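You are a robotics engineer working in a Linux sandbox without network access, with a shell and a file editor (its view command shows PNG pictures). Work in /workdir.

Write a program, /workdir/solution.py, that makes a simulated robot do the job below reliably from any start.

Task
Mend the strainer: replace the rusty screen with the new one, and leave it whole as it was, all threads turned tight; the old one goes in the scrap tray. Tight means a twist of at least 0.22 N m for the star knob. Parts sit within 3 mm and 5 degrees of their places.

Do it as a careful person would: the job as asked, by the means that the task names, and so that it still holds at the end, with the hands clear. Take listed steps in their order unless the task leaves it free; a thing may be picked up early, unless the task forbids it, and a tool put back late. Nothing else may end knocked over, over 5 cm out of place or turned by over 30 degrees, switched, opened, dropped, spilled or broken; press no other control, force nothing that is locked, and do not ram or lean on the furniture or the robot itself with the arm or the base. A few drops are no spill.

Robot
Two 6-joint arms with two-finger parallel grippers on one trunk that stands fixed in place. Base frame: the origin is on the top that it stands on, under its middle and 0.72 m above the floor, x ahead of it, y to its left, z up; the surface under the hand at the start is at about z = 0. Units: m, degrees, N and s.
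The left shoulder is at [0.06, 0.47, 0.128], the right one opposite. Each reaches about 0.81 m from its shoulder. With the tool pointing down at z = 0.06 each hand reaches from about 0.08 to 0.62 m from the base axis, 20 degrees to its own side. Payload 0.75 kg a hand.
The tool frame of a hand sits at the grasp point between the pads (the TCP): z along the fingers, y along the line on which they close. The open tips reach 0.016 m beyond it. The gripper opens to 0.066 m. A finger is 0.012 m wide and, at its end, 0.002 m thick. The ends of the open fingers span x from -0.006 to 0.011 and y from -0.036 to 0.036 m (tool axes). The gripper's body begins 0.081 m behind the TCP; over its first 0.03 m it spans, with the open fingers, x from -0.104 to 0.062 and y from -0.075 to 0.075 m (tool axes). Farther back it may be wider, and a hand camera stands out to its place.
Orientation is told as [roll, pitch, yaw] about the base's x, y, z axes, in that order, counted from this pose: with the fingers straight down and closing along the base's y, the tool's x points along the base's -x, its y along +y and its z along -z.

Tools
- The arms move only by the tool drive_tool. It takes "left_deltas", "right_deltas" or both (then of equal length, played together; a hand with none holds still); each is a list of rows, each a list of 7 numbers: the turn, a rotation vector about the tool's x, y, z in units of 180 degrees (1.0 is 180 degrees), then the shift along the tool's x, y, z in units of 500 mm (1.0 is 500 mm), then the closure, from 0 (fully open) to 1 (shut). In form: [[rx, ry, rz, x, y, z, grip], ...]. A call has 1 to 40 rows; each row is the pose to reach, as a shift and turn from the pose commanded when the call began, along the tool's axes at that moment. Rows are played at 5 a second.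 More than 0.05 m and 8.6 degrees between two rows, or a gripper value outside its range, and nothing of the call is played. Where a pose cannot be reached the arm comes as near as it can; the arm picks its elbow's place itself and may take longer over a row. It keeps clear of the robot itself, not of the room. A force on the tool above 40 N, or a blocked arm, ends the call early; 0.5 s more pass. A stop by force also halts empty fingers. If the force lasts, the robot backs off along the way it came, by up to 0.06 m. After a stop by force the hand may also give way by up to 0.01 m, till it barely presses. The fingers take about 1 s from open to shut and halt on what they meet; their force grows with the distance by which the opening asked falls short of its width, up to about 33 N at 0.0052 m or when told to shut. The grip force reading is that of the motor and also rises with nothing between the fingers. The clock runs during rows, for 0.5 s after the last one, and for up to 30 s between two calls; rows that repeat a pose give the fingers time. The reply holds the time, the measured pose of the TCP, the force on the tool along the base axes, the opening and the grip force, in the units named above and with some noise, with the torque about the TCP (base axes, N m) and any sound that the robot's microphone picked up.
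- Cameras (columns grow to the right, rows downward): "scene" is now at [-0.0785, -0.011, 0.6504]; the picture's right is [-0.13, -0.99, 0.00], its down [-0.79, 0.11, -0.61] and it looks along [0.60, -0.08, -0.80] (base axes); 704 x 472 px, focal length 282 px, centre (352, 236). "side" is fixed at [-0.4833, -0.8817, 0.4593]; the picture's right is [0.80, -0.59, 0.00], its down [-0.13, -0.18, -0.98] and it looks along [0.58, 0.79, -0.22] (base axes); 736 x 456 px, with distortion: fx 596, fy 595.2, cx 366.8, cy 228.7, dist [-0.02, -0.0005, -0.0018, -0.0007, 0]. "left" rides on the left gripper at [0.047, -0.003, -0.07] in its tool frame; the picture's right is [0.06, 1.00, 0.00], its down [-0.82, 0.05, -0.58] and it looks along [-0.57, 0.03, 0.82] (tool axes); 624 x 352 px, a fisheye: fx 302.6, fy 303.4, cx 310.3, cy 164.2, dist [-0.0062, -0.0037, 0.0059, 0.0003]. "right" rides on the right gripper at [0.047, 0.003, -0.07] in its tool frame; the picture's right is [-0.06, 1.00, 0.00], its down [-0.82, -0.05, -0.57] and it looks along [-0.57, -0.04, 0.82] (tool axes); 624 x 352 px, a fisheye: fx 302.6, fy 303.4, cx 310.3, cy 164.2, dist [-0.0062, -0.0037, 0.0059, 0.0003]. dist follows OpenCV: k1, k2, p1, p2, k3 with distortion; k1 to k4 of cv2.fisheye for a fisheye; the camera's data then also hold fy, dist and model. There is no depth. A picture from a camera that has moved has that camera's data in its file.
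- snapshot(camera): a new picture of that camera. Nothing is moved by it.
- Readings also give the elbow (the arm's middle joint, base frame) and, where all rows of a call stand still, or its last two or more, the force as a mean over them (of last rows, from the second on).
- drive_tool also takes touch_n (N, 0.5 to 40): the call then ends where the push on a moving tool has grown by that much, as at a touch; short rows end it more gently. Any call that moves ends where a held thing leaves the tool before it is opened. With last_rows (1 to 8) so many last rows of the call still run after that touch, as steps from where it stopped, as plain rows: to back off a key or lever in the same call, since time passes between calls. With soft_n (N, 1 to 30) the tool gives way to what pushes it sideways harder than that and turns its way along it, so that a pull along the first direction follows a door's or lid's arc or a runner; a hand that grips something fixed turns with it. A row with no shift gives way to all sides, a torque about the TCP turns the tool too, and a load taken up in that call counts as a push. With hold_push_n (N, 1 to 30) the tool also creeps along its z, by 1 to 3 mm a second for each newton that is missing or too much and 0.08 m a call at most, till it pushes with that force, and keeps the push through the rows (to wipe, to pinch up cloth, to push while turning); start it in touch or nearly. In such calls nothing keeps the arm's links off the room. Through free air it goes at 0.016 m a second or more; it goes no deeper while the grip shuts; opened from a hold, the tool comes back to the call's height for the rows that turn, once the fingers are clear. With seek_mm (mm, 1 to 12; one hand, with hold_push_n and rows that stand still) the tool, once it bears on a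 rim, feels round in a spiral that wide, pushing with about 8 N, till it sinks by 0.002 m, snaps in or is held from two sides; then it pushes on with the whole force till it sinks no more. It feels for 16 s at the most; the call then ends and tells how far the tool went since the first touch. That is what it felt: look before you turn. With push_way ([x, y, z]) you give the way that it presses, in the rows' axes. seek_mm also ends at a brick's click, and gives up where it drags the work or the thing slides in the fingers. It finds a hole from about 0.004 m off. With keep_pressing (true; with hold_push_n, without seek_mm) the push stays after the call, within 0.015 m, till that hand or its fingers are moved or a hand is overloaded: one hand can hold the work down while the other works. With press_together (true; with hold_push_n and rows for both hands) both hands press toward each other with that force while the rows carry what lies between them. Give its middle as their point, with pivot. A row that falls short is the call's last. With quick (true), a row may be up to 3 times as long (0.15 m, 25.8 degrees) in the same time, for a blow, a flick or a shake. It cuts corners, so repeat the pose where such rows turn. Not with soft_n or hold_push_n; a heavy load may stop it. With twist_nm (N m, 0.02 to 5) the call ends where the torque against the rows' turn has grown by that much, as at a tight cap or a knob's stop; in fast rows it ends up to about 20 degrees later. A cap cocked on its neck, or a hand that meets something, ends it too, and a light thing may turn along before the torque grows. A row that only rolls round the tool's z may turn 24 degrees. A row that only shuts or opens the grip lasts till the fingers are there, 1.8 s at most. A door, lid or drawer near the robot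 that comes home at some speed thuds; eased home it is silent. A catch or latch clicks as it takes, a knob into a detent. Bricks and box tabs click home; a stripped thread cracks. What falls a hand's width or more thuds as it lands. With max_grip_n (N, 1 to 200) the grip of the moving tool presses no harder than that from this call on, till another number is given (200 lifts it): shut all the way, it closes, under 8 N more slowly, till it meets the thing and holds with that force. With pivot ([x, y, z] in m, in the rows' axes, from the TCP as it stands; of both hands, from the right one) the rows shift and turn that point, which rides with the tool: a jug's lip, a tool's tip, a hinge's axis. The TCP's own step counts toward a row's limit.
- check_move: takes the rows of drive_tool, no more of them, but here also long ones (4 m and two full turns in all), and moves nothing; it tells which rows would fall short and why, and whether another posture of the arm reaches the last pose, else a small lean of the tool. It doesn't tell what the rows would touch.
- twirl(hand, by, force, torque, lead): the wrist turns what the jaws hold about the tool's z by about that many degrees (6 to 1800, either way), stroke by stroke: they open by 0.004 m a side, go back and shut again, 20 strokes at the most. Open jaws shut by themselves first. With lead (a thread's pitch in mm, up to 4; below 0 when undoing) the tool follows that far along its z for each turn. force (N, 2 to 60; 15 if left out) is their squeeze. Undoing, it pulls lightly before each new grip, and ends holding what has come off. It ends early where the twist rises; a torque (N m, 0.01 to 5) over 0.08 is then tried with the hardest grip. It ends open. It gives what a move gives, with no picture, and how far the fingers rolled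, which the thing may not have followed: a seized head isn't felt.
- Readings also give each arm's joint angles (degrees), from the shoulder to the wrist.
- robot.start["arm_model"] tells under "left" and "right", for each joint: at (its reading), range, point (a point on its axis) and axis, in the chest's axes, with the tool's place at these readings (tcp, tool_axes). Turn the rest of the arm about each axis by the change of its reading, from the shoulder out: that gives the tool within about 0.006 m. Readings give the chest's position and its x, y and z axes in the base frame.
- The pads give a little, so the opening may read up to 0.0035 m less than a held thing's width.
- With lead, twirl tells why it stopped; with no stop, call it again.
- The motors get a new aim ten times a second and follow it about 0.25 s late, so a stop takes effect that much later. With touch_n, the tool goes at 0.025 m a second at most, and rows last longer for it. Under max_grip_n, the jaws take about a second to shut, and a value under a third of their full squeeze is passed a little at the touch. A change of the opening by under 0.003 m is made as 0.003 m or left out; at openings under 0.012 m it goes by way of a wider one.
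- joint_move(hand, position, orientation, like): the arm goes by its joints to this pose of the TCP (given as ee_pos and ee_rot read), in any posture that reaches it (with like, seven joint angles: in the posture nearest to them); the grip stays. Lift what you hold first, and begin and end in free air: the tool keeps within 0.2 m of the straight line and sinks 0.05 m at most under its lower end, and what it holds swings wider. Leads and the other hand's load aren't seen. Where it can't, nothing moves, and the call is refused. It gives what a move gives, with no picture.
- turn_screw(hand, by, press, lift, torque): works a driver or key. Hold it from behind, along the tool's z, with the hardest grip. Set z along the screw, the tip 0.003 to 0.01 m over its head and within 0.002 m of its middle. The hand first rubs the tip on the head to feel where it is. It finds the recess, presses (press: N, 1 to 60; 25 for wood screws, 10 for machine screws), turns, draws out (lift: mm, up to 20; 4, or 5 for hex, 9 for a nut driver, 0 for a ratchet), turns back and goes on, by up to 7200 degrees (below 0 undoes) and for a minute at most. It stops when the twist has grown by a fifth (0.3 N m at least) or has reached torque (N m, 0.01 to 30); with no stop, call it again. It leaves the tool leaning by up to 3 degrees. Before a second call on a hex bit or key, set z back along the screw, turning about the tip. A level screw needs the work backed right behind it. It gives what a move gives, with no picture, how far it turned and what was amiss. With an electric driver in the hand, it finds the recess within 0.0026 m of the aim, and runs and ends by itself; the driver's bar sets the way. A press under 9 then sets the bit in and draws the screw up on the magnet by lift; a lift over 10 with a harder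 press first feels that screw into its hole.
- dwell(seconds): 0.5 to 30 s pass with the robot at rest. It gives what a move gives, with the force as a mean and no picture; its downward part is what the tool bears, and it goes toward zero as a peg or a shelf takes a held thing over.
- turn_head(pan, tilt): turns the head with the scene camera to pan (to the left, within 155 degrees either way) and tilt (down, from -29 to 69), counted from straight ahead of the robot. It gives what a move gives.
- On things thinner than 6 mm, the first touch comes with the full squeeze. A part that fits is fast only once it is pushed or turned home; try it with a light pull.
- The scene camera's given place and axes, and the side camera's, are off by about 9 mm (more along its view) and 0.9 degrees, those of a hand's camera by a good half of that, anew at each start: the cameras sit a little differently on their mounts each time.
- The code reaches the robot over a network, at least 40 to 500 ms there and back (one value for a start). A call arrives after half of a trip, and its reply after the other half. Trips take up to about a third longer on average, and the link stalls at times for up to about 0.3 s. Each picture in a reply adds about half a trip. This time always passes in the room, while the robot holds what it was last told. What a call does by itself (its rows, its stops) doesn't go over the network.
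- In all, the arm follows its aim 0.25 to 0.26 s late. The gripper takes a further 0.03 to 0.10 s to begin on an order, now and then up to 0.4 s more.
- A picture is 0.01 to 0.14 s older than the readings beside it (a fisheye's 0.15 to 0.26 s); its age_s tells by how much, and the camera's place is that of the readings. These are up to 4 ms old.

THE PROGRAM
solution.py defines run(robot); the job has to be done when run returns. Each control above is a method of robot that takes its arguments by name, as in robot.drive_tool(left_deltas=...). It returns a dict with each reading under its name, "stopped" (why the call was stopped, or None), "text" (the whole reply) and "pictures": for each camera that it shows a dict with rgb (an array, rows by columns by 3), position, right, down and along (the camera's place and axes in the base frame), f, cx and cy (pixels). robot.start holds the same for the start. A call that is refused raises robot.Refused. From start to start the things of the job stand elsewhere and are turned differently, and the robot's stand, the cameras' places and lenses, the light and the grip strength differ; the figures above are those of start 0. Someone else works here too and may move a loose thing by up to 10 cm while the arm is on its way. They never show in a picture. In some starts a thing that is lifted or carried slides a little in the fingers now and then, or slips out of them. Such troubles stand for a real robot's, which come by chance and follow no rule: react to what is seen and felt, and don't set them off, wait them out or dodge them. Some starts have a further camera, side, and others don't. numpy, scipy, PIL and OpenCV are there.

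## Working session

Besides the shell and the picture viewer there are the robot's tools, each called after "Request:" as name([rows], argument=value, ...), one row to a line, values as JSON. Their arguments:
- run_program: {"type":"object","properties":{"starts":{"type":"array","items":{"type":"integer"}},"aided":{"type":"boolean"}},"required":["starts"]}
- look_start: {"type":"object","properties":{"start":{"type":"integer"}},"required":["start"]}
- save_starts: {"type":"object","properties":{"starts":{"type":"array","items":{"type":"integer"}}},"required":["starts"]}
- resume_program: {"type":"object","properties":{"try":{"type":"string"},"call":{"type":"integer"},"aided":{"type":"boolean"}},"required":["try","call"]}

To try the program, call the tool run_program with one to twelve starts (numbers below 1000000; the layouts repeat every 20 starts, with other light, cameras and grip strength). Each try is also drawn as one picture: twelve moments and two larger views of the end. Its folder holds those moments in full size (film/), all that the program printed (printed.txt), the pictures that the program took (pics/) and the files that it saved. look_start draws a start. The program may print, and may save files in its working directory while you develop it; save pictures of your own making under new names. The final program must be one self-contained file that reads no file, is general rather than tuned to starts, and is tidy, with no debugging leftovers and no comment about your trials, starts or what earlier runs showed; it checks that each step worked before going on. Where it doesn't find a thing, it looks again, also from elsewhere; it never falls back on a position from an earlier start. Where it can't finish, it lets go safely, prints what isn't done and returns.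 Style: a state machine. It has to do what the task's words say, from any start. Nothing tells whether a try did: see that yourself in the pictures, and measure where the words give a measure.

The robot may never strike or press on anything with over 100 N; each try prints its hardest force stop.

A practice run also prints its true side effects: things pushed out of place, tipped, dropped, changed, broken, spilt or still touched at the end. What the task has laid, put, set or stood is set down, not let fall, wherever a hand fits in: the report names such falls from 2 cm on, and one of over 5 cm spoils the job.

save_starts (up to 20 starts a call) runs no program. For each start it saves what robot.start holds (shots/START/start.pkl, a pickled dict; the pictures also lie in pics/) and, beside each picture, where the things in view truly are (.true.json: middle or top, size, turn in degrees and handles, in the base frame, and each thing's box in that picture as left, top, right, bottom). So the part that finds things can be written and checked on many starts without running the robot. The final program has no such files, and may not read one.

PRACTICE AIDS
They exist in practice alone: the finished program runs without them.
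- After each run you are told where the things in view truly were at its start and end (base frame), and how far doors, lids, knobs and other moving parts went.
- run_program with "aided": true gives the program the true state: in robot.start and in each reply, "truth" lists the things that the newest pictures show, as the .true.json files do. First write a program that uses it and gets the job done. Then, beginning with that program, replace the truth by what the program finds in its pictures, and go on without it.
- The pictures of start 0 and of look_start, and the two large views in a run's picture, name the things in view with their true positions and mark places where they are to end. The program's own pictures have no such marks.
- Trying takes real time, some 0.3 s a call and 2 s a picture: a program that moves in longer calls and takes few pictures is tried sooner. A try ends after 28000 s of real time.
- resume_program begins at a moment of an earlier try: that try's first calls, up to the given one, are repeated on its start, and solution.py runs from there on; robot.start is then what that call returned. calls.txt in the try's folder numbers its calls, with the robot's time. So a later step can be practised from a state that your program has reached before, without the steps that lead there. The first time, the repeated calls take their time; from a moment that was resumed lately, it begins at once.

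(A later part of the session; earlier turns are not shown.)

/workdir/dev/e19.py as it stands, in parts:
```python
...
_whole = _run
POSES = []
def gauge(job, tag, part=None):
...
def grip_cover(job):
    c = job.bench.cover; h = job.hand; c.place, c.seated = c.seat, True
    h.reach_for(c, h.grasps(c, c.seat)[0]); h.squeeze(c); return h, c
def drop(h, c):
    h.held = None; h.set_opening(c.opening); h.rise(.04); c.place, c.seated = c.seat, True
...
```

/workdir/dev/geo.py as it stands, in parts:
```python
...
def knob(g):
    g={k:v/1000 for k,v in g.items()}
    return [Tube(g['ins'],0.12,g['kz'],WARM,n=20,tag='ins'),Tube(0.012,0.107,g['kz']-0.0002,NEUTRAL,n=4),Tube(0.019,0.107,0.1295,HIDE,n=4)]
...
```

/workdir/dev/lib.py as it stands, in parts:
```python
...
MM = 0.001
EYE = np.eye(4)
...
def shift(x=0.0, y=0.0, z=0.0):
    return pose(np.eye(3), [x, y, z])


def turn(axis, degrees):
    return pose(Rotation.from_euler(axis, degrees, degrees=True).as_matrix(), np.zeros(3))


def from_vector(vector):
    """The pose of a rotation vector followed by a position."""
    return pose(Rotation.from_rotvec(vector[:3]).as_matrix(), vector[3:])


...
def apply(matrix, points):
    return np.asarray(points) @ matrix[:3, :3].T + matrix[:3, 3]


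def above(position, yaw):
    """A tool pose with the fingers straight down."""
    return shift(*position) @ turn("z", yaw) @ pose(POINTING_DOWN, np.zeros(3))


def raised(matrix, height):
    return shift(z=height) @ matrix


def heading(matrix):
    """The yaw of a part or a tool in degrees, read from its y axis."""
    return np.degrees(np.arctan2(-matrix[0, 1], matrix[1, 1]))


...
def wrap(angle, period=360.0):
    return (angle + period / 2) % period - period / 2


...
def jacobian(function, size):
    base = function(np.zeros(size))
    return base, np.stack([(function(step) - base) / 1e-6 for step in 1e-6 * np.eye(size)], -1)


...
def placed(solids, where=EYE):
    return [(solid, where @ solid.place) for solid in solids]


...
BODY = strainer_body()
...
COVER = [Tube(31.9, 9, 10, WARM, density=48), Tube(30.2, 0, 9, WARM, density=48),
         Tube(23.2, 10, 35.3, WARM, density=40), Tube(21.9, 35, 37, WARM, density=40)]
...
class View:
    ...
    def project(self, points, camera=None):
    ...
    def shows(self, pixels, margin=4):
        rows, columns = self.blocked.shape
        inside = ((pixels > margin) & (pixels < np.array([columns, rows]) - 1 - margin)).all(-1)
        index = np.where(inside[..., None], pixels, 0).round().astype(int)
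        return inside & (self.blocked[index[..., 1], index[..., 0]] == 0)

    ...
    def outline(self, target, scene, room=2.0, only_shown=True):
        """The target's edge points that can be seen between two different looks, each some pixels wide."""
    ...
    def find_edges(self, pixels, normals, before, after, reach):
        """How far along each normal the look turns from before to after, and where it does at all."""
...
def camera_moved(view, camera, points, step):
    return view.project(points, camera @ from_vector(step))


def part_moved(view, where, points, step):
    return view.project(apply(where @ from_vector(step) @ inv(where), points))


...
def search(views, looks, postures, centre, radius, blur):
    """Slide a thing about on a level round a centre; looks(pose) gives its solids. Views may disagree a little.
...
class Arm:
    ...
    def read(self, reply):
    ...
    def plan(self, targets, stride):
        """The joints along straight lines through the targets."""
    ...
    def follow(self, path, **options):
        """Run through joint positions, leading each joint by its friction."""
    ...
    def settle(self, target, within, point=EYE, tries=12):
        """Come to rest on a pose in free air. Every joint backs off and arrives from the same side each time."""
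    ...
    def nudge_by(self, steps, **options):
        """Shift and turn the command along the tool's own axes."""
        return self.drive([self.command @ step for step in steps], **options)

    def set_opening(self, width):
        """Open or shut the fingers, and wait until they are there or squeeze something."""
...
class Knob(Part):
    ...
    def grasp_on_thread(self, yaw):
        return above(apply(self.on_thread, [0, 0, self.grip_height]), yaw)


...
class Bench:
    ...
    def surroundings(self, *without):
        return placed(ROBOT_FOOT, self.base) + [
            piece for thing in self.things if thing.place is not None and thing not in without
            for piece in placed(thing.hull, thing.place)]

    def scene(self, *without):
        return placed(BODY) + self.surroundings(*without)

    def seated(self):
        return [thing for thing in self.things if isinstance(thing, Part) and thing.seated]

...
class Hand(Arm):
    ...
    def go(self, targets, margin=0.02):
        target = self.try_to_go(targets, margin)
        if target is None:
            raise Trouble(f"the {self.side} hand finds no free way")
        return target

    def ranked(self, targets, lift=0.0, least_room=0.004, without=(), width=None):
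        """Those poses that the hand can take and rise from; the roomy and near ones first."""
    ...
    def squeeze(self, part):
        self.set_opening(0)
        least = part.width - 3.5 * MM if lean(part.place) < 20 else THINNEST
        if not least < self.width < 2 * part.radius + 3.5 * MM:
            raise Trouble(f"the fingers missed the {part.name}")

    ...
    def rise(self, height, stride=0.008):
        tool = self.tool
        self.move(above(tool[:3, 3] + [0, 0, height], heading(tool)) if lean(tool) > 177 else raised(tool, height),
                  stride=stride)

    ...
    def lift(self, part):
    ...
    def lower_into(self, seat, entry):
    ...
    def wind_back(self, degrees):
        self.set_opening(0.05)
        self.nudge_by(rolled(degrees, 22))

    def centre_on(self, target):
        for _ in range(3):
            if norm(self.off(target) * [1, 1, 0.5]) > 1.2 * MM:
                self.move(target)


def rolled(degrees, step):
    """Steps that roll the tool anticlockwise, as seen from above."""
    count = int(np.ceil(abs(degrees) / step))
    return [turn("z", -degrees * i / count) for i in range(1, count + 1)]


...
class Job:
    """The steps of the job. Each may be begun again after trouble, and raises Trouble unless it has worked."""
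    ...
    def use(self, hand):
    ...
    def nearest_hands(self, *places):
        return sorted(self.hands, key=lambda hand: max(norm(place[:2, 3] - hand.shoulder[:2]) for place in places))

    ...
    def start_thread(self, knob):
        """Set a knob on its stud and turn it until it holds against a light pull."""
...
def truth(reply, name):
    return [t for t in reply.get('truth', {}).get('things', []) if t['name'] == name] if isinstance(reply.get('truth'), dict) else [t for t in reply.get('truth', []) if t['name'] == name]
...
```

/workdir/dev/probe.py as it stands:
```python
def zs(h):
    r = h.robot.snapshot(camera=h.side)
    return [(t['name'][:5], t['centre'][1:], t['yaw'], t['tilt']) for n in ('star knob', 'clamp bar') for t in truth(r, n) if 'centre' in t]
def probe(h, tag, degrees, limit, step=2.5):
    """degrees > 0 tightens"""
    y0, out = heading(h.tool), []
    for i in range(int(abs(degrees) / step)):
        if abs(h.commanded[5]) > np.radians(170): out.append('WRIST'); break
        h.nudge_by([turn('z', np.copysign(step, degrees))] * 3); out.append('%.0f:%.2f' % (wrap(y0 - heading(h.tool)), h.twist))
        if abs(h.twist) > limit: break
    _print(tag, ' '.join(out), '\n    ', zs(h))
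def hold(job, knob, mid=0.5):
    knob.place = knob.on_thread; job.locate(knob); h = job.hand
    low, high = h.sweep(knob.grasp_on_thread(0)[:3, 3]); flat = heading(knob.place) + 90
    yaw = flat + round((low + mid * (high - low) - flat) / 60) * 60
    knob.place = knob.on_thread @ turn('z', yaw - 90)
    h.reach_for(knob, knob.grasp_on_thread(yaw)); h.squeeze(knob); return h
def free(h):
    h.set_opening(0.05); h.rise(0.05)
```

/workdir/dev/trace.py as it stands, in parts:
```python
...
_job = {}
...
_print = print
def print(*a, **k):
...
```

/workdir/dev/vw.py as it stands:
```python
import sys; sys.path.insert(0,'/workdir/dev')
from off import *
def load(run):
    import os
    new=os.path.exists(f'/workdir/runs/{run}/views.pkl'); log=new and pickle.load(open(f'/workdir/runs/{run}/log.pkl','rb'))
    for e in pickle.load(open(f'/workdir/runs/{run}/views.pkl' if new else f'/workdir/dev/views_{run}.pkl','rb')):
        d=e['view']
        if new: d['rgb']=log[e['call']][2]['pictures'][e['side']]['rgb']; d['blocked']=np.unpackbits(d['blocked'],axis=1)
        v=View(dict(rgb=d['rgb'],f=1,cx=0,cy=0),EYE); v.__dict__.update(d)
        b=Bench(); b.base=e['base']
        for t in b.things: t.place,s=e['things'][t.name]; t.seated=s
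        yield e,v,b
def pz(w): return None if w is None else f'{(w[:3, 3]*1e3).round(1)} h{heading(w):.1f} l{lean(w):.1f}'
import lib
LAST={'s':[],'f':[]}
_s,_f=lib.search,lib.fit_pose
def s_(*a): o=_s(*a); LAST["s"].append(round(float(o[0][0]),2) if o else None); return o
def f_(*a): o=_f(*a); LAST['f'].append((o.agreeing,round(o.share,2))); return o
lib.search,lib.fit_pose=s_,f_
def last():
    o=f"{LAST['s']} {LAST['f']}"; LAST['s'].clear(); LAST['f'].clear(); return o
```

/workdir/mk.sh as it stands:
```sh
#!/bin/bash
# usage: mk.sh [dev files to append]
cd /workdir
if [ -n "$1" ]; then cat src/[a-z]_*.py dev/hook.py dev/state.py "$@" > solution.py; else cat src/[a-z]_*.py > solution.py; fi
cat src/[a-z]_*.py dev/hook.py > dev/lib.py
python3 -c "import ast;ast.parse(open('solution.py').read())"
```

Request:
resume_program(try="042_start200", call=171, aided=true)

```text
start 200: the program ran to its end; ended at 716 s after 96 calls; force stops 0; side effects: none; picture: runs/046_start200/film.png
truly, at the start (base frame, m): new screen middle [0.294, 0.132, 0.034], turned -38.0 degrees; strainer cover middle [0.2, 0.1, 0.075], turned -90.0 degrees; clamp bar middle [0.2, 0.1, 0.1], turned -90.0 degrees; star knob middle [0.2, 0.156, 0.118], turned -90.0 degrees; star knob middle [0.2, 0.044, 0.118], turned -90.0 degrees; scrap tray top [0.29, -0.125, 0.004], turned -90.0 degrees; leaflet middle [0.475, 0.19, 0.133], turned -89.0 degrees; burner cap middle [0.16, -0.26, 0.009], turned -102.0 degrees
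truly, at the end (base frame, m): new screen middle [0.294, 0.132, 0.034], turned -38.0 degrees; strainer cover middle [0.201, 0.099, 0.075], turned -90.0 degrees; clamp bar middle [0.081, 0.158, 0.007], turned -90.0 degrees; star knob middle [0.324, 0.481, 0.012], turned 177.0 degrees; star knob middle [0.303, 0.318, 0.012], turned 150.0 degrees; scrap tray top [0.29, -0.125, 0.004], turned -90.0 degrees; leaflet middle [0.475, 0.19, 0.133], turned -89.0 degrees; scrap tray middle [0.29, -0.125, 0.015], turned -90.0 degrees; burner cap middle [0.16, -0.26, 0.009], turned -102.0 degrees
poses [(0, 152), (180, 152), (50, 152), (-130, 152), (130, 165), (-50, 152)]
182 untouched [ 0.2   0.03 -0.26] tilt [0.31 0.12] 139 0.57 [([0.2, 0.1, 0.075], -90.0, 0)]
193 untouched [ 0.11  0.05 -0.29] tilt [0.41 0.07] 128 0.52 [([0.2, 0.1, 0.075], -90.0, 0)]
212 gripped only [ 1.13 -0.85 -0.16] tilt [ 0.83 -0.22] 133 0.52 [([0.201, 0.099, 0.075], -90.0, 0)]
233 lifted 3 [ 0.73 -0.04 -0.26] tilt [ 0.31 -0.08] 151 0.61 [([0.201, 0.1, 0.075], -90.0, 0)]
267 lifted out [ 1.13 -0.85 -0.19] tilt [ 0.68 -0.11] 147 0.58 [([0.201, 0.099, 0.075], -90.0, 0)]
calls 268 clock 715.4 real 224 cpu 41
```

```bash
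cd /workdir; cat > dev/t58.py <<'EOF'
from vw import *
E=[(e,v,b) for e,v,b in load('046_start200') if e['call']>171]
print([e['call'] for e,v,b in E])
ims=[]
for calls in ((176,178,180,182),(206,208,210,212)):
    row=[]
    for e,v,b in E:
        if e['call'] in calls:
            c=v.project(np.array([0,0,.07])).round().astype(int); s=3
            im=cv2.resize(cv2.getRectSubPix(v.rgb,(160,140),(float(c[0]),float(c[1]))),None,fx=s,fy=s,interpolation=cv2.INTER_CUBIC); row.append(im)
    ims.append(np.hstack(row))
cv2.imwrite('view/a.png',np.vstack(ims)[...,::-1])
EOF
python3 dev/t58.py
```

```text
[174, 176, 179, 182, 185, 187, 190, 193, 196, 204, 206, 209, 212, 215, 225, 227, 230, 233, 236, 241, 259, 261, 264, 267]
```

View /workdir/view/a.png

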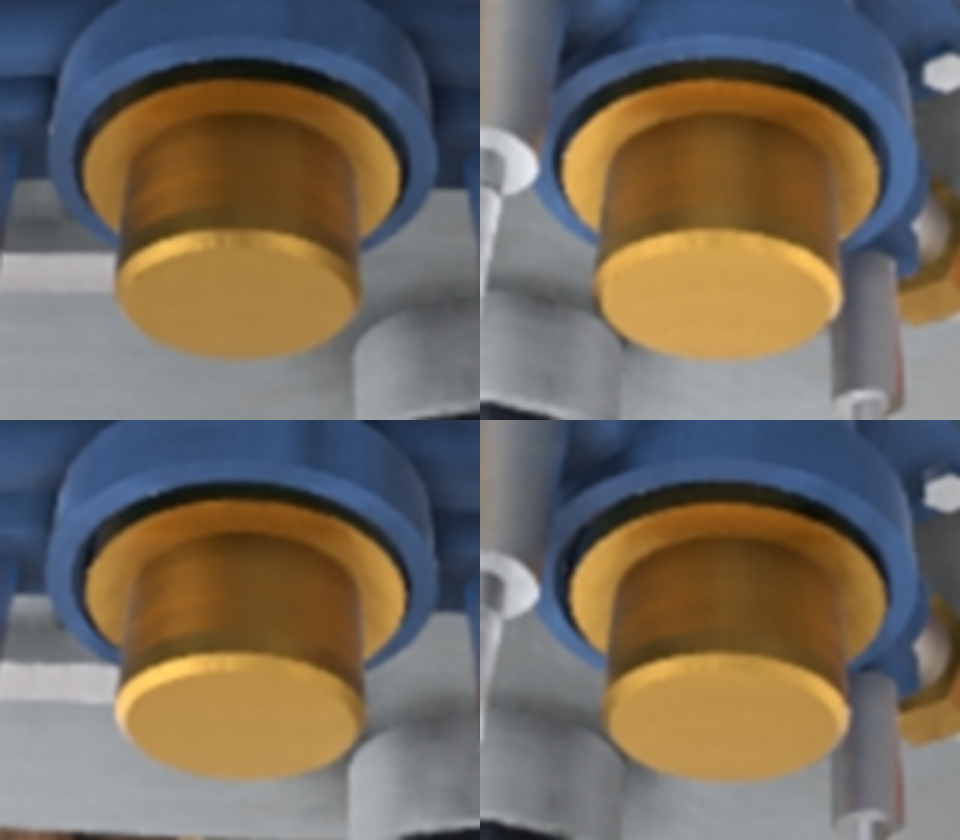

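```bash
cd /workdir; cat > dev/gauge.py <<'EOF'
def diff_solve(rows, n):
    d, J = np.concatenate([r[0] for r in rows]), np.vstack([r[1] for r in rows]); x = np.zeros(6); scale = 1.5
    for _ in range(12):
        w = 1 / (1 + ((d - J @ x) / scale) ** 2) ** 2
        x = np.linalg.solve(J.T @ (J * w[:, None]) + np.diag([1, 1, n, 1, 1, 1]) * 1e-2, J.T @ (w * d)); scale = max(.15, scale * .7)
    return x, np.median(abs(d - J @ x))
def differential(before, after, solids, seat, scene, others):
    """pose change of a part between two sets of matching views"""
    def offs(v, pts, dirs, a, b, T=EYE):
        pix = v.project(apply(T, pts)); o, f = v.find_edges(pix, dirs, a, b, 2); return o, f
    for v0, v1 in zip(before, after):
        pts, pix, nor, a, b = v0.outline(placed(BODY), others + placed(solids, seat))
        o0, f0 = offs(v0, pts, nor, a, b)
        for _ in range(2):
            o1, f1 = offs(v1, pts, nor, a, b); k = f0 & f1 & v1.shows(v1.project(pts))
            J = jacobian(lambda s: (camera_moved(v1, v1.camera, pts, s) * nor).sum(1), 6)[1]
            v1.camera = v1.camera @ from_vector(diff_solve([((o1 - o0)[k], J[k])], 1)[0])
    T = seat
    for _ in range(5):
        rows = []
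        for v0, v1 in zip(before, after):
            pts, pix, nor, a, b = v0.outline(placed(solids, seat), scene)
            o0, f0 = offs(v0, pts, nor, a, b); o1, f1 = offs(v1, pts, nor, a, b, T @ inv(seat)); k = f0 & f1
            J = jacobian(lambda s: (part_moved(v1, T, apply(T @ inv(seat), pts), s) * nor).sum(1), 6)[1]
            rows.append(((o1 - o0)[k], J[k]))
        x, res = diff_solve(rows, 1e9); T = T @ from_vector(x)
    return T, res
EOF
cat > dev/t59.py <<'EOF'
from vw import *
exec(open('dev/gauge.py').read())
E={e['call']:(v,b) for e,v,b in load('046_start200') if e['call']>171}
S=[(174,176,179,182),(185,187,190,193),(204,206,209,212),(225,227,230,233),(259,261,264,267)]
b=E[174][1]; c=b.cover
for r in (0,1):
  for s in S[1-r::1]:
    if s==S[r]: continue
    T,res=differential([E[k][0] for k in S[r]],[E[k][0] for k in s],COVER,c.seat,b.scene(c),b.surroundings(c))
    print(r,s,'foot',((T-c.seat)[:3,3]*1e3).round(2),'top',((apply(T,[0,0,.037])-[0,0,.093])*1e3).round(2),'tilt',np.degrees(T[:2,2]).round(2),round(res,2))
EOF
python3 dev/t59.py
```

```text
0 (185, 187, 190, 193) foot [-0.11 -0.02 -0.05] top [-0.25 -0.01 -0.05] tilt [-0.22  0.01] 0.13
0 (204, 206, 209, 212) foot [ 0.83 -0.94  0.06] top [ 1.13 -1.05  0.06] tilt [ 0.46 -0.16] 0.2
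0 (225, 227, 230, 233) foot [ 0.56 -0.14 -0.02] top [ 0.49 -0.26 -0.02] tilt [-0.1  -0.18] 0.2
0 (259, 261, 264, 267) foot [ 0.84 -0.82  0.  ] top [ 0.96 -0.86  0.  ] tilt [ 0.18 -0.07] 0.13
1 (174, 176, 179, 182) foot [0.09 0.01 0.05] top [ 0.22 -0.    0.05] tilt [ 0.19 -0.01] 0.13
1 (204, 206, 209, 212) foot [ 0.92 -0.7   0.14] top [ 0.92 -0.96  0.14] tilt [-0.   -0.39] 0.18
1 (225, 227, 230, 233) foot [ 0.94 -0.04  0.05] top [ 1.51 -0.1   0.05] tilt [ 0.88 -0.09] 0.2
1 (259, 261, 264, 267) foot [ 0.76 -0.78  0.01] top [ 0.55 -1.03  0.01] tilt [-0.33 -0.39] 0.13
```

```bash
cd /workdir
cat > dev/e21.py <<'EOF'
REPLAY = ('042_start200', 305)
class Jump(BaseException): pass
def _screw(s, k): raise Jump()
Job.screw_on = _screw
_whole = _run
def run_down(job, knob, to):
    hand, yaw, low, high = job.start_thread(knob)
    while knob.turns < to - 1:
        hand.centre_on(knob.grasp_on_thread(yaw)); hand.squeeze(knob)
        stroke = min((yaw - low - 20) // 60 * 60, to - knob.turns)
        hand.nudge_by(rolled(-stroke, 16)); knob.turns += stroke
        _print(knob.name[:5], knob.turns, hand.twist, end='; ')
        if knob.turns < to - 1: hand.wind_back(stroke)
    _print(zs(hand)); free(hand); knob.place = knob.on_thread
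def step(job, knob, degrees, limit):
    h = hold(job, knob); y = heading(h.tool); probe(h, '%s from %.0f' % (knob.name[:5], knob.turns), degrees, limit)
    knob.turns += wrap(y - heading(h.tool)); free(h)
def _run(robot):
    try: _whole(robot)
    except Jump: pass
    job = _job['job']; L, R = job.bench.knobs
    run_down(job, L, 2040); run_down(job, R, 2100)
    for k, d in ((L, 80), (R, 35), (L, 30), (R, 25), (L, 25), (R, 20)): step(job, k, d, 0.75)
EOF
./mk.sh dev/trace.py dev/probe.py dev/e21.py
```

```text
(no output)
```

Request:
resume_program(try="042_start200", call=305, aided=true)

```text
start 200: the program ran to its end; ended at 1374 s after 304 calls; force stops 0; side effects: none; picture: runs/047_start200/film.png
truly, at the start (base frame, m): new screen middle [0.294, 0.132, 0.034], turned -38.0 degrees; strainer cover middle [0.2, 0.1, 0.075], turned -90.0 degrees; clamp bar middle [0.2, 0.1, 0.1], turned -90.0 degrees; star knob middle [0.2, 0.156, 0.118], turned -90.0 degrees; star knob middle [0.2, 0.044, 0.118], turned -90.0 degrees; scrap tray top [0.29, -0.125, 0.004], turned -90.0 degrees; leaflet middle [0.475, 0.19, 0.133], turned -89.0 degrees; burner cap middle [0.16, -0.26, 0.009], turned -102.0 degrees
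truly, at the end (base frame, m): new screen middle [0.201, 0.099, 0.05], turned -37.0 degrees; strainer cover middle [0.2, 0.099, 0.075], turned -90.0 degrees; clamp bar middle [0.2, 0.099, 0.1], turned -90.0 degrees; star knob middle [0.2, 0.156, 0.119], turned 49.0 degrees; star knob middle [0.2, 0.044, 0.119], turned 23.0 degrees; rusty screen middle [0.291, -0.124, 0.038], turned -107.0 degrees; scrap tray top [0.29, -0.125, 0.004], turned -90.0 degrees; scrap tray middle [0.29, -0.125, 0.015], turned -90.0 degrees; leaflet middle [0.475, 0.19, 0.133], turned -89.0 degrees; burner cap middle [0.16, -0.26, 0.009], turned -102.0 degrees
left  600.0 0.1; left  900.0 0.06; left  1200.0 0.07; left  1500.0 0.03; left  1800.0 0.06; left  2040.0 0.02; [('star ', [0.156, 0.119], 164.0, 0), ('star ', [0.318, 0.012], 150.0, 0), ('clamp', [0.099, 0.1], -90.0, 0)]
right 600.0 0.0; right 900.0 0.05; right 1200.0 0.06; right 1500.0 0.05; right 1800.0 0.05; right 2100.0 0.04; [('star ', [0.156, 0.119], 164.0, 0), ('star ', [0.044, 0.119], 98.0, 0), ('clamp', [0.099, 0.1], -90.0, 0)]
left  from 2040 2:0.06 4:0.03 7:0.07 9:0.06 12:0.04 14:0.03 17:0.01 20:0.03 22:0.09 24:0.10 27:0.02 29:0.07 32:0.03 34:0.00 37:0.07 39:0.04 42:0.05 44:0.07 47:0.05 49:0.07 52:0.08 55:0.04 57:0.08 59:0.07 62:0.04 64:0.08 67:0.04 70:0.05 72:0.04 75:0.07 77:0.06 79:0.06 
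     [('star ', [0.156, 0.119], 85.0, 0), ('star ', [0.044, 0.119], 98.0, 0), ('clamp', [0.099, 0.1], -90.0, 0)]
right from 2100 1:0.09 5:0.03 7:0.05 9:0.04 12:0.05 15:0.04 17:0.06 19:0.01 22:0.05 24:0.00 27:0.07 29:0.05 32:0.07 35:0.08 
     [('star ', [0.156, 0.119], 85.0, 0), ('star ', [0.044, 0.119], 63.0, 0), ('clamp', [0.099, 0.1], -90.0, 0)]
left  from 2119 2:0.08 4:0.06 7:0.06 9:0.03 12:0.03 15:0.03 17:0.08 19:0.12 22:0.11 24:0.19 26:0.19 29:0.31 
     [('star ', [0.156, 0.118], 56.0, 0), ('star ', [0.044, 0.119], 63.0, 0), ('clamp', [0.099, 0.1], -89.0, 0)]
right from 2135 2:0.14 4:0.12 7:0.12 9:0.15 12:0.18 14:0.23 16:0.29 19:0.25 21:0.36 24:0.30 
     [('star ', [0.156, 0.119], 56.0, 0), ('star ', [0.044, 0.119], 40.0, 0), ('clamp', [0.099, 0.1], -90.0, 0)]
left  from 2148 1:0.48 3:0.59 5:0.65 7:0.67 9:0.77 
     [('star ', [0.156, 0.119], 49.0, 0), ('star ', [0.044, 0.119], 39.0, 0), ('clamp', [0.099, 0.1], -90.0, 0)]
right from 2158 1:0.43 3:0.43 6:0.46 8:0.46 10:0.56 12:0.64 15:0.65 17:0.69 
     [('star ', [0.156, 0.119], 49.0, 0), ('star ', [0.044, 0.119], 23.0, 0), ('clamp', [0.099, 0.1], -90.0, 0)]
calls 610 clock 1373.5 real 567 cpu 79
```

```bash
cd /workdir
cat > dev/t60.py <<'EOF'
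import re,glob,sys,numpy as np
def curves(run):
    L=[l for l in open(f'runs/{run}/trace.txt')]; out=[]; cur=[]; strokes=[]
    for l in L:
        m=re.search(r'twist (-?[\d.]+) yaw (-?[\d.]+)',l)
        if 'sweep' in l: hi=float(re.findall(r'-?[\d.]+',l.split('sweep')[1])[1]); cur=[]
        if m: cur.append((float(m[1]),float(m[2]),'stopped' in l))
        if 'tighten' in l:
            t=[float(x) for x in re.findall(r'(-?\d+\.?\d*)\)?[,\]]',l.split('[')[1])][len(out) if len(out)<2 else 1]
            i=max([k for k,c in enumerate(cur) if c[2]] or [0])
            out.append((t,[(round(t+(hi-c[1])%360),c[0]) for c in cur[i+1:]]))
    return out
if __name__=='__main__':
  for run in sorted(glob.glob('runs/045*'))+sorted(glob.glob('runs/042*')):
    run=run[5:]; s=''
    for t,c in curves(run)[:2]:
        a=np.array(c); p=np.polyfit(a[:,0],a[:,1],1); s+='   zero@%.0f end@%.0f slope %.3f'%((.05-p[1])/p[0],a[-1,0],p[0])
    print(run,s)
EOF
python3 dev/t60.py
```

```text
045_start200    zero@2172 end@2191 slope 0.027   zero@2160 end@2178 slope 0.026
045_start201    zero@2160 end@2178 slope 0.026   zero@2158 end@2178 slope 0.025
045_start202    zero@2155 end@2174 slope 0.023   zero@2067 end@2112 slope 0.011
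045_start203    zero@2155 end@2175 slope 0.024   zero@2068 end@2115 slope 0.011
045_start204    zero@2162 end@2178 slope 0.033   zero@2157 end@2178 slope 0.024
045_start205    zero@2168 end@2179 slope 0.050   zero@2158 end@2179 slope 0.023
045_start207    zero@2152 end@2176 slope 0.019   zero@2068 end@2110 slope 0.011
045_start209    zero@2154 end@2178 slope 0.019   zero@2055 end@2110 slope 0.008
042_start200    zero@2157 end@2177 slope 0.024   zero@2078 end@2126 slope 0.009
042_start201    zero@2170 end@2188 slope 0.029   zero@2063 end@2111 slope 0.010
042_start202    zero@2154 end@2174 slope 0.020   zero@2066 end@2104 slope 0.011
042_start203    zero@2157 end@2172 slope 0.031   zero@2080 end@2112 slope 0.014
042_start204    zero@2155 end@2178 slope 0.022   zero@2069 end@2105 slope 0.012
042_start205    zero@2159 end@2178 slope 0.027   zero@2071 end@2111 slope 0.012
042_start206    zero@2157 end@2175 slope 0.027   zero@2066 end@2116 slope 0.009
042_start207    zero@2156 end@2179 slope 0.023   zero@2064 end@2107 slope 0.011
042_start208    zero@2158 end@2176 slope 0.028   zero@2062 end@2112 slope 0.009
042_start209    zero@2156 end@2180 slope 0.021   zero@2058 end@2100 slope 0.010
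042_start210    zero@2153 end@2180 slope 0.017   zero@2097 end@2134 slope 0.009
042_start211    zero@2159 end@2175 slope 0.030   zero@2069 end@2111 slope 0.011
```

```bash
cd /workdir
python3 - <<'EOF'
s=open('/workdir/dev/e19.py').read()
g=s[s.index('POSES = []'):s.index('def _run')]
open('/workdir/dev/e22.py','w').write(g+'''
VARIANT = {294: 'grip', 61: 'grip', 237: 'lift3', 143: 'centred', 176: 'centred', 130: 'right first', 81: 'turn45', 114: 'turn8', 232: 'wiggle', 257: 'touch', 89: 'turn90'}
_steps_of = steps_of
def handle(job, v):
    c = job.bench.cover; job.use(job.nearest_hands(c.seat)[0])
    if v == 'touch':
        h = job.hand; h.set_opening(0.004); t = h.go(h.ranked([above((0, 0, .125), y) for y in range(0, 360, 30)])); h.settle(t, MM)
        h.follow(h.plan([raised(t, -.016)], .003))
        for _ in range(8):
            h.nudge_by([shift(z=.002)] * 2)
            if h.force[2] > 25: break
        _print('force', h.force); h.rise(.04); return gauge(job, v)
    h, c = grip_cover(job)
    if v == 'lift3':
        t = h.tool; h.rise(.003, .002); h.follow(h.plan([raised(t, -.002)], .002))
    elif v != 'grip':
        h.lift(c); yaw = float(v[4:]) if v.startswith('turn') else 0
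        h.lower_into(c.seat @ turn('z', yaw * np.sign(h.joints[5] or 1) * -1), c.entry)
        if v == 'wiggle':
            h.nudge_by([shift(z=.006)] * 2); h.nudge_by([turn('z', a) for a in (10, 20, 10, 0, -10, -20, -10, 0) * 2]); h.nudge_by([shift(z=-.006)] * 2)
    drop(h, c); w = gauge(job, v)
    for _ in range(5):
        if v != 'centred' or norm((w - c.seat)[:2, 3] - [.15 * MM, 0]) < .3 * MM: break
        h, c = grip_cover(job); h.lift(c); h.lower_into(c.seat, c.entry); drop(h, c); w = gauge(job, v)
def steps_of(job):
    v = VARIANT[round(truth(job.robot.start, 'new screen')[0]['centre'][0] * 1000)]; _print('variant', v)
    S = _steps_of(job); S = S[:4] + [('handle', partial(handle, job, v))] + S[8:]
    if v == 'right first': S[-3], S[-2] = S[-2], S[-3]
    return S
''')
EOF
./mk.sh dev/trace.py dev/e22.py
```

```text
(no output)
```

Request:
run_program(starts=[200,201,202,203,204,205,207,208,209,210,211], aided=true)

```text
start 200: the program ran to its end; ended at 913 s after 380 calls; force stops 0; side effects: none; picture: runs/048_start200/film.png
truly, at the start (base frame, m): new screen middle [0.294, 0.132, 0.034], turned -38.0 degrees; strainer cover middle [0.2, 0.1, 0.075], turned -90.0 degrees; clamp bar middle [0.2, 0.1, 0.1], turned -90.0 degrees; star knob middle [0.2, 0.156, 0.118], turned -90.0 degrees; star knob middle [0.2, 0.044, 0.118], turned -90.0 degrees; scrap tray top [0.29, -0.125, 0.004], turned -90.0 degrees; leaflet middle [0.475, 0.19, 0.133], turned -89.0 degrees; burner cap middle [0.16, -0.26, 0.009], turned -102.0 degrees
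truly, at the end (base frame, m): new screen middle [0.294, 0.132, 0.034], turned -38.0 degrees; strainer cover middle [0.2, 0.1, 0.075], turned -90.0 degrees; clamp bar middle [0.2, 0.099, 0.1], turned -91.0 degrees; star knob middle [0.2, 0.156, 0.118], turned 26.0 degrees; star knob middle [0.2, 0.044, 0.119], turned 91.0 degrees; scrap tray top [0.29, -0.125, 0.004], turned -90.0 degrees; burner cap middle [0.16, -0.26, 0.009], turned -102.0 degrees; scrap tray middle [0.29, -0.125, 0.015], turned -90.0 degrees; leaflet middle [0.475, 0.19, 0.133], turned -89.0 degrees
variant grip
poses [(0, 152), (180, 152), (50, 152), (-130, 152), (130, 165), (-50, 152)]
185 grip [ 0.12 -0.01 -0.2 ] tilt [0.47 0.2 ] 117 0.49 [([0.2, 0.1, 0.075], -90.0, 0)]
calls 381 clock 912.6 real 832 cpu 50

start 201: the program ran to its end; ended at 904 s after 381 calls; force stops 0; side effects: none; picture: runs/048_start201/film.png
truly, at the start (base frame, m): new screen middle [0.061, 0.196, 0.034], turned -41.0 degrees; strainer cover middle [0.2, 0.0, 0.075], turned -90.0 degrees; clamp bar middle [0.2, 0.0, 0.1], turned -90.0 degrees; star knob middle [0.2, 0.056, 0.118], turned -90.0 degrees; star knob middle [0.2, -0.056, 0.118], turned -90.0 degrees; scrap tray top [0.29, -0.225, 0.004], turned -90.0 degrees; leaflet middle [0.412, 0.128, 0.133], turned -73.0 degrees; scrap tray middle [0.29, -0.225, 0.015], turned -90.0 degrees; burner cap middle [0.16, -0.36, 0.009], turned -102.0 degrees
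truly, at the end (base frame, m): new screen middle [0.061, 0.196, 0.034], turned -41.0 degrees; strainer cover middle [0.2, 0.001, 0.075], turned -90.0 degrees; clamp bar middle [0.2, -0.001, 0.1], turned -91.0 degrees; star knob middle [0.2, 0.056, 0.118], turned -17.0 degrees; star knob middle [0.2, -0.056, 0.119], turned 110.0 degrees; scrap tray top [0.29, -0.225, 0.004], turned -90.0 degrees; burner cap middle [0.16, -0.36, 0.009], turned -102.0 degrees; scrap tray middle [0.29, -0.225, 0.015], turned -90.0 degrees; leaflet middle [0.412, 0.128, 0.133], turned -73.0 degrees
variant grip
poses [(0, 165), (180, 152), (-130, 152), (-50, 152)]
181 grip [ 0.49  0.61 -0.26] tilt [-0.32  0.13] 140 0.56 [([0.201, 0.001, 0.075], -90.0, 0)]
calls 382 clock 903.8 real 824 cpu 48

start 202: the program ran to its end; ended at 919 s after 457 calls; force stops 0; side effects: none; picture: runs/048_start202/film.png
truly, at the start (base frame, m): new screen middle [0.237, 0.174, 0.034], turned 94.0 degrees; strainer cover middle [0.1, 0.1, 0.075], turned -90.0 degrees; clamp bar middle [0.1, 0.1, 0.1], turned -90.0 degrees; star knob middle [0.1, 0.156, 0.118], turned -90.0 degrees; star knob middle [0.1, 0.044, 0.118], turned -90.0 degrees; scrap tray top [0.19, -0.125, 0.004], turned -90.0 degrees; leaflet middle [0.415, 0.122, 0.133], turned -78.0 degrees; burner cap middle [0.06, -0.26, 0.009], turned -102.0 degrees
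truly, at the end (base frame, m): new screen middle [0.237, 0.174, 0.034], turned 94.0 degrees; strainer cover middle [0.101, 0.1, 0.075], turned -91.0 degrees; clamp bar middle [0.099, 0.1, 0.1], turned -91.0 degrees; star knob middle [0.1, 0.156, 0.118], turned 72.0 degrees; star knob middle [0.1, 0.044, 0.119], turned -46.0 degrees; scrap tray top [0.19, -0.125, 0.004], turned -90.0 degrees; burner cap middle [0.06, -0.26, 0.009], turned -102.0 degrees; scrap tray middle [0.19, -0.125, 0.015], turned -90.0 degrees; leaflet middle [0.415, 0.122, 0.133], turned -78.0 degrees
variant lift3
poses [(180, 152), (-130, 152), (130, 152), (-50, 152)]
255 lift3 [ 1.01  0.35 -0.2 ] tilt [ 0.08 -0.23] 133 0.56 [([0.101, 0.1, 0.075], -90.0, 0)]
calls 458 clock 919.2 real 810 cpu 44

start 203: the program ran to its end; ended at 1111 s after 441 calls; force stops 0; side effects: none; picture: runs/048_start203/film.png
truly, at the start (base frame, m): new screen middle [0.143, 0.006, 0.034], turned 136.0 degrees; strainer cover middle [0.2, 0.1, 0.075], turned -90.0 degrees; clamp bar middle [0.2, 0.1, 0.1], turned -90.0 degrees; star knob middle [0.2, 0.156, 0.118], turned -90.0 degrees; star knob middle [0.2, 0.044, 0.118], turned -90.0 degrees; scrap tray top [0.29, -0.125, 0.004], turned -90.0 degrees; leaflet middle [0.454, 0.208, 0.133], turned -102.0 degrees; scrap tray middle [0.29, -0.125, 0.015], turned -90.0 degrees; burner cap middle [0.16, -0.26, 0.009], turned -102.0 degrees
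truly, at the end (base frame, m): new screen middle [0.143, 0.006, 0.034], turned 136.0 degrees; strainer cover middle [0.2, 0.1, 0.075], turned -87.0 degrees; clamp bar middle [0.199, 0.101, 0.1], turned -91.0 degrees; star knob middle [0.2, 0.156, 0.118], turned 28.0 degrees; star knob middle [0.2, 0.044, 0.119], turned 90.0 degrees; scrap tray top [0.29, -0.125, 0.004], turned -90.0 degrees; burner cap middle [0.16, -0.26, 0.009], turned -102.0 degrees; leaflet middle [0.454, 0.208, 0.133], turned -102.0 degrees; scrap tray middle [0.29, -0.125, 0.015], turned -90.0 degrees
variant centred
poses [(0, 152), (180, 152), (50, 152), (-130, 152), (130, 165), (-50, 152)]
188 centred [ 1.06  0.02 -0.37] tilt [ 0.11 -0.15] 137 0.58 [([0.201, 0.1, 0.075], -89.0, 0)]
217 centred [ 0.71  0.48 -0.42] tilt [0.1  0.12] 120 0.5 [([0.201, 0.101, 0.075], -88.0, 0)]
244 centred [ 0.14  0.11 -0.37] tilt [-0.17 -0.  ] 139 0.59 [([0.2, 0.1, 0.075], -87.0, 0)]
calls 442 clock 1110.7 real 991 cpu 52

start 204: the program ran to its end; ended at 1161 s after 504 calls; force stops 0; side effects: none; picture: runs/048_start204/film.png
truly, at the start (base frame, m): new screen middle [0.176, 0.016, 0.034], turned -131.0 degrees; strainer cover middle [0.1, 0.1, 0.075], turned -90.0 degrees; clamp bar middle [0.1, 0.1, 0.1], turned -90.0 degrees; star knob middle [0.1, 0.156, 0.118], turned -90.0 degrees; star knob middle [0.1, 0.044, 0.118], turned -90.0 degrees; scrap tray top [0.19, -0.125, 0.004], turned -90.0 degrees; leaflet middle [0.381, 0.197, 0.133], turned -94.0 degrees; burner cap middle [0.06, -0.26, 0.009], turned -102.0 degrees
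truly, at the end (base frame, m): new screen middle [0.176, 0.016, 0.034], turned -131.0 degrees; strainer cover middle [0.1, 0.1, 0.075], turned -88.0 degrees; clamp bar middle [0.099, 0.099, 0.1], turned -90.0 degrees; star knob middle [0.1, 0.156, 0.118], turned -173.0 degrees; star knob middle [0.1, 0.044, 0.119], turned -85.0 degrees; scrap tray top [0.19, -0.125, 0.004], turned -90.0 degrees; leaflet middle [0.381, 0.197, 0.133], turned -94.0 degrees; burner cap middle [0.06, -0.26, 0.009], turned -102.0 degrees; scrap tray middle [0.19, -0.125, 0.015], turned -90.0 degrees
variant centred
poses [(0, 165), (180, 152), (-130, 152), (130, 152), (-50, 152)]
203 centred [ 0.67 -0.13 -0.28] tilt [ 0.25 -0.16] 118 0.48 [([0.1, 0.1, 0.075], -89.0, 0)]
233 centred [ 0.57 -0.09 -0.29] tilt [ 0.38 -0.18] 130 0.54 [([0.1, 0.1, 0.075], -89.0, 0)]
256 centred [ 0.25 -0.63 -0.34] tilt [ 0.02 -0.36] 129 0.54 [([0.1, 0.099, 0.075], -88.0, 0)]
288 centred [ 0.5  -0.53 -0.32] tilt [ 0.59 -0.28] 131 0.53 [([0.1, 0.099, 0.075], -88.0, 0)]
314 centred [ 1.06 -0.36 -0.24] tilt [0.39 0.02] 114 0.47 [([0.101, 0.1, 0.075], -88.0, 0)]
343 centred [ 0.04 -0.18 -0.31] tilt [-0.07  0.18] 109 0.44 [([0.1, 0.1, 0.075], -88.0, 0)]
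calls 505 clock 1160.6 real 999 cpu 55

start 205: the program ran to its end; ended at 995 s after 430 calls; force stops 0; side effects: none; picture: runs/048_start205/film.png
truly, at the start (base frame, m): new screen middle [0.13, 0.221, 0.034], turned 79.0 degrees; strainer cover middle [0.15, 0.05, 0.075], turned -90.0 degrees; clamp bar middle [0.15, 0.05, 0.1], turned -90.0 degrees; star knob middle [0.15, 0.106, 0.118], turned -90.0 degrees; star knob middle [0.15, -0.006, 0.118], turned -90.0 degrees; scrap tray top [0.24, -0.175, 0.004], turned -90.0 degrees; leaflet middle [0.428, 0.103, 0.133], turned -93.0 degrees; burner cap middle [0.11, -0.31, 0.009], turned -102.0 degrees; scrap tray middle [0.24, -0.175, 0.015], turned -90.0 degrees
truly, at the end (base frame, m): new screen middle [0.13, 0.221, 0.034], turned 79.0 degrees; strainer cover middle [0.15, 0.049, 0.075], turned -91.0 degrees; clamp bar middle [0.151, 0.049, 0.1], turned -90.0 degrees; star knob middle [0.15, 0.106, 0.119], turned -100.0 degrees; star knob middle [0.15, -0.006, 0.118], turned 39.0 degrees; scrap tray top [0.24, -0.175, 0.004], turned -90.0 degrees; burner cap middle [0.11, -0.31, 0.009], turned -102.0 degrees; scrap tray middle [0.24, -0.175, 0.015], turned -90.0 degrees; leaflet middle [0.428, 0.103, 0.133], turned -93.0 degrees
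variant right first
poses [(180, 152), (50, 165), (-130, 152), (130, 165), (-50, 152)]
230 right first [ 0.57 -1.39 -0.18] tilt [-0.09 -0.86] 157 0.62 [([0.15, 0.049, 0.075], -91.0, 0)]
248 trouble: the left arm was halted: stopped in row 5 (left hand): the held thing left the tool; the commanded pose is now the measured one
calls 431 clock 995.3 real 891 cpu 66

start 207: the program ran to its end; ended at 950 s after 367 calls; force stops 0; side effects: none; picture: runs/048_start207/film.png
truly, at the start (base frame, m): new screen middle [0.081, 0.118, 0.034], turned -120.0 degrees; strainer cover middle [0.2, 0.1, 0.075], turned -90.0 degrees; clamp bar middle [0.2, 0.1, 0.1], turned -90.0 degrees; star knob middle [0.2, 0.156, 0.118], turned -90.0 degrees; star knob middle [0.2, 0.044, 0.118], turned -90.0 degrees; scrap tray top [0.29, -0.125, 0.004], turned -90.0 degrees; leaflet middle [0.496, 0.088, 0.133], turned -84.0 degrees; burner cap middle [0.16, -0.26, 0.009], turned -102.0 degrees
truly, at the end (base frame, m): new screen middle [0.081, 0.118, 0.034], turned -120.0 degrees; strainer cover middle [0.2, 0.101, 0.075], turned -137.0 degrees; clamp bar middle [0.199, 0.099, 0.1], turned -90.0 degrees; star knob middle [0.2, 0.156, 0.118], turned 22.0 degrees; star knob middle [0.2, 0.044, 0.119], turned -92.0 degrees; scrap tray top [0.29, -0.125, 0.004], turned -90.0 degrees; burner cap middle [0.16, -0.26, 0.009], turned -102.0 degrees; scrap tray middle [0.29, -0.125, 0.015], turned -90.0 degrees
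variant turn45
poses [(0, 152), (180, 152), (50, 152), (-130, 152), (130, 165), (-50, 152)]
188 turn45 [ 0.4   1.21 -0.1 ] tilt [0.09 0.15] 168 0.64 [([0.2, 0.101, 0.075], -137.0, 0)]
calls 368 clock 949.8 real 852 cpu 46

start 208: the program ran to its end; ended at 1176 s after 499 calls; force stops 0; side effects: none; picture: runs/048_start208/film.png
truly, at the start (base frame, m): new screen middle [0.232, 0.284, 0.034], turned 98.0 degrees; strainer cover middle [0.2, 0.0, 0.075], turned -90.0 degrees; clamp bar middle [0.2, 0.0, 0.1], turned -90.0 degrees; star knob middle [0.2, 0.056, 0.118], turned -90.0 degrees; star knob middle [0.2, -0.056, 0.118], turned -90.0 degrees; scrap tray top [0.29, -0.225, 0.004], turned -90.0 degrees; scrap tray middle [0.29, -0.225, 0.015], turned -90.0 degrees; leaflet middle [0.494, 0.037, 0.133], turned -93.0 degrees; burner cap middle [0.16, -0.36, 0.009], turned -102.0 degrees
truly, at the end (base frame, m): new screen middle [0.232, 0.284, 0.034], turned 98.0 degrees; strainer cover middle [0.2, 0.0, 0.075], turned -80.0 degrees; clamp bar middle [0.2, 0.001, 0.1], turned -91.0 degrees; star knob middle [0.2, 0.056, 0.118], turned -109.0 degrees; star knob middle [0.2, -0.056, 0.119], turned 107.0 degrees; scrap tray top [0.29, -0.225, 0.004], turned -90.0 degrees; burner cap middle [0.16, -0.36, 0.009], turned -102.0 degrees; scrap tray middle [0.29, -0.225, 0.015], turned -90.0 degrees
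variant wiggle
149 trouble: the left arm was halted: stopped in row 7 (left hand): the held thing left the tool; the commanded pose is now the measured one
poses [(0, 165), (180, 152), (50, 152), (130, 152), (-50, 165)]
262 wiggle [-0.14 -0.35 -0.29] tilt [-0.29 -0.02] 149 0.57 [([0.2, 0.0, 0.075], -80.0, 0)]
330 trouble: the left star knob is not where it was
calls 500 clock 1176.3 real 1066 cpu 106

start 209: the program ran to its end; ended at 856 s after 363 calls; force stops 0; side effects: none; picture: runs/048_start209/film.png
truly, at the start (base frame, m): new screen middle [0.114, 0.105, 0.034], turned -67.0 degrees; strainer cover middle [0.2, 0.1, 0.075], turned -90.0 degrees; clamp bar middle [0.2, 0.1, 0.1], turned -90.0 degrees; star knob middle [0.2, 0.156, 0.118], turned -90.0 degrees; star knob middle [0.2, 0.044, 0.118], turned -90.0 degrees; scrap tray top [0.29, -0.125, 0.004], turned -90.0 degrees; leaflet middle [0.506, 0.099, 0.133], turned -97.0 degrees; burner cap middle [0.16, -0.26, 0.009], turned -102.0 degrees
truly, at the end (base frame, m): new screen middle [0.114, 0.105, 0.034], turned -67.0 degrees; strainer cover middle [0.2, 0.1, 0.075], turned -98.0 degrees; clamp bar middle [0.2, 0.099, 0.1], turned -91.0 degrees; star knob middle [0.2, 0.156, 0.118], turned 17.0 degrees; star knob middle [0.2, 0.044, 0.119], turned 144.0 degrees; scrap tray top [0.29, -0.125, 0.004], turned -90.0 degrees; burner cap middle [0.16, -0.26, 0.009], turned -102.0 degrees; scrap tray middle [0.29, -0.125, 0.015], turned -90.0 degrees
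variant turn8
poses [(0, 152), (180, 152), (50, 152), (-130, 152), (130, 152), (-50, 152)]
196 turn8 [-0.12  0.17 -0.18] tilt [ 0.04 -0.06] 148 0.6 [([0.2, 0.1, 0.075], -98.0, 0)]
calls 364 clock 855.9 real 783 cpu 46

start 210: the program ran to its end; ended at 1004 s after 426 calls; force stops 0; side effects: none; picture: runs/048_start210/film.png
truly, at the start (base frame, m): new screen middle [0.257, 0.165, 0.034], turned -11.0 degrees; strainer cover middle [0.2, 0.05, 0.075], turned -90.0 degrees; clamp bar middle [0.2, 0.05, 0.1], turned -90.0 degrees; star knob middle [0.2, 0.106, 0.118], turned -90.0 degrees; star knob middle [0.2, -0.006, 0.118], turned -90.0 degrees; scrap tray top [0.29, -0.175, 0.004], turned -90.0 degrees; leaflet middle [0.496, 0.052, 0.133], turned -93.0 degrees; scrap tray middle [0.29, -0.175, 0.015], turned -90.0 degrees; burner cap middle [0.16, -0.31, 0.009], turned -102.0 degrees
truly, at the end (base frame, m): new screen middle [0.257, 0.165, 0.034], turned -11.0 degrees; strainer cover middle [0.2, 0.049, 0.075], turned -90.0 degrees; clamp bar middle [0.199, 0.049, 0.1], turned -91.0 degrees; star knob middle [0.2, 0.106, 0.118], turned -41.0 degrees; star knob middle [0.2, -0.006, 0.119], turned 40.0 degrees; scrap tray top [0.29, -0.175, 0.004], turned -90.0 degrees; burner cap middle [0.16, -0.31, 0.009], turned -102.0 degrees; scrap tray middle [0.29, -0.175, 0.015], turned -90.0 degrees
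variant touch
force [-1.3, 0.3, 26.8]
poses [(0, 165), (180, 152), (50, 152), (-130, 152), (130, 165), (-50, 152)]
195 touch [ 0.14 -0.85 -0.15] tilt [-0.18 -0.19] 146 0.58 [([0.2, 0.049, 0.075], -90.0, 0)]
calls 427 clock 1004.0 real 925 cpu 56

start 211: the program ran to its end; ended at 926 s after 408 calls; force stops 0; side effects: none; picture: runs/048_start211/film.png
truly, at the start (base frame, m): new screen middle [0.089, 0.189, 0.034], turned -154.0 degrees; strainer cover middle [0.15, 0.05, 0.075], turned -90.0 degrees; clamp bar middle [0.15, 0.05, 0.1], turned -90.0 degrees; star knob middle [0.15, 0.106, 0.118], turned -90.0 degrees; star knob middle [0.15, -0.006, 0.118], turned -90.0 degrees; scrap tray top [0.24, -0.175, 0.004], turned -90.0 degrees; burner cap middle [0.11, -0.31, 0.009], turned -102.0 degrees; leaflet middle [0.454, -0.069, 0.133], turned -85.0 degrees; scrap tray middle [0.24, -0.175, 0.015], turned -90.0 degrees
truly, at the end (base frame, m): new screen middle [0.089, 0.189, 0.034], turned -154.0 degrees; strainer cover middle [0.15, 0.049, 0.075], turned 1.0 degrees; clamp bar middle [0.15, 0.049, 0.1], turned -91.0 degrees; star knob middle [0.15, 0.106, 0.118], turned 12.0 degrees; star knob middle [0.15, -0.006, 0.119], turned -66.0 degrees; scrap tray top [0.24, -0.175, 0.004], turned -90.0 degrees; burner cap middle [0.11, -0.31, 0.009], turned -102.0 degrees; scrap tray middle [0.24, -0.175, 0.015], turned -90.0 degrees
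variant turn90
poses [(180, 152), (50, 165), (-130, 152), (130, 165), (-50, 152)]
224 turn90 [ 0.12 -1.28 -0.42] tilt [ 0.09 -0.79] 159 0.64 [([0.15, 0.049, 0.075], 1.0, 0)]
calls 409 clock 926.0 real 850 cpu 50
```

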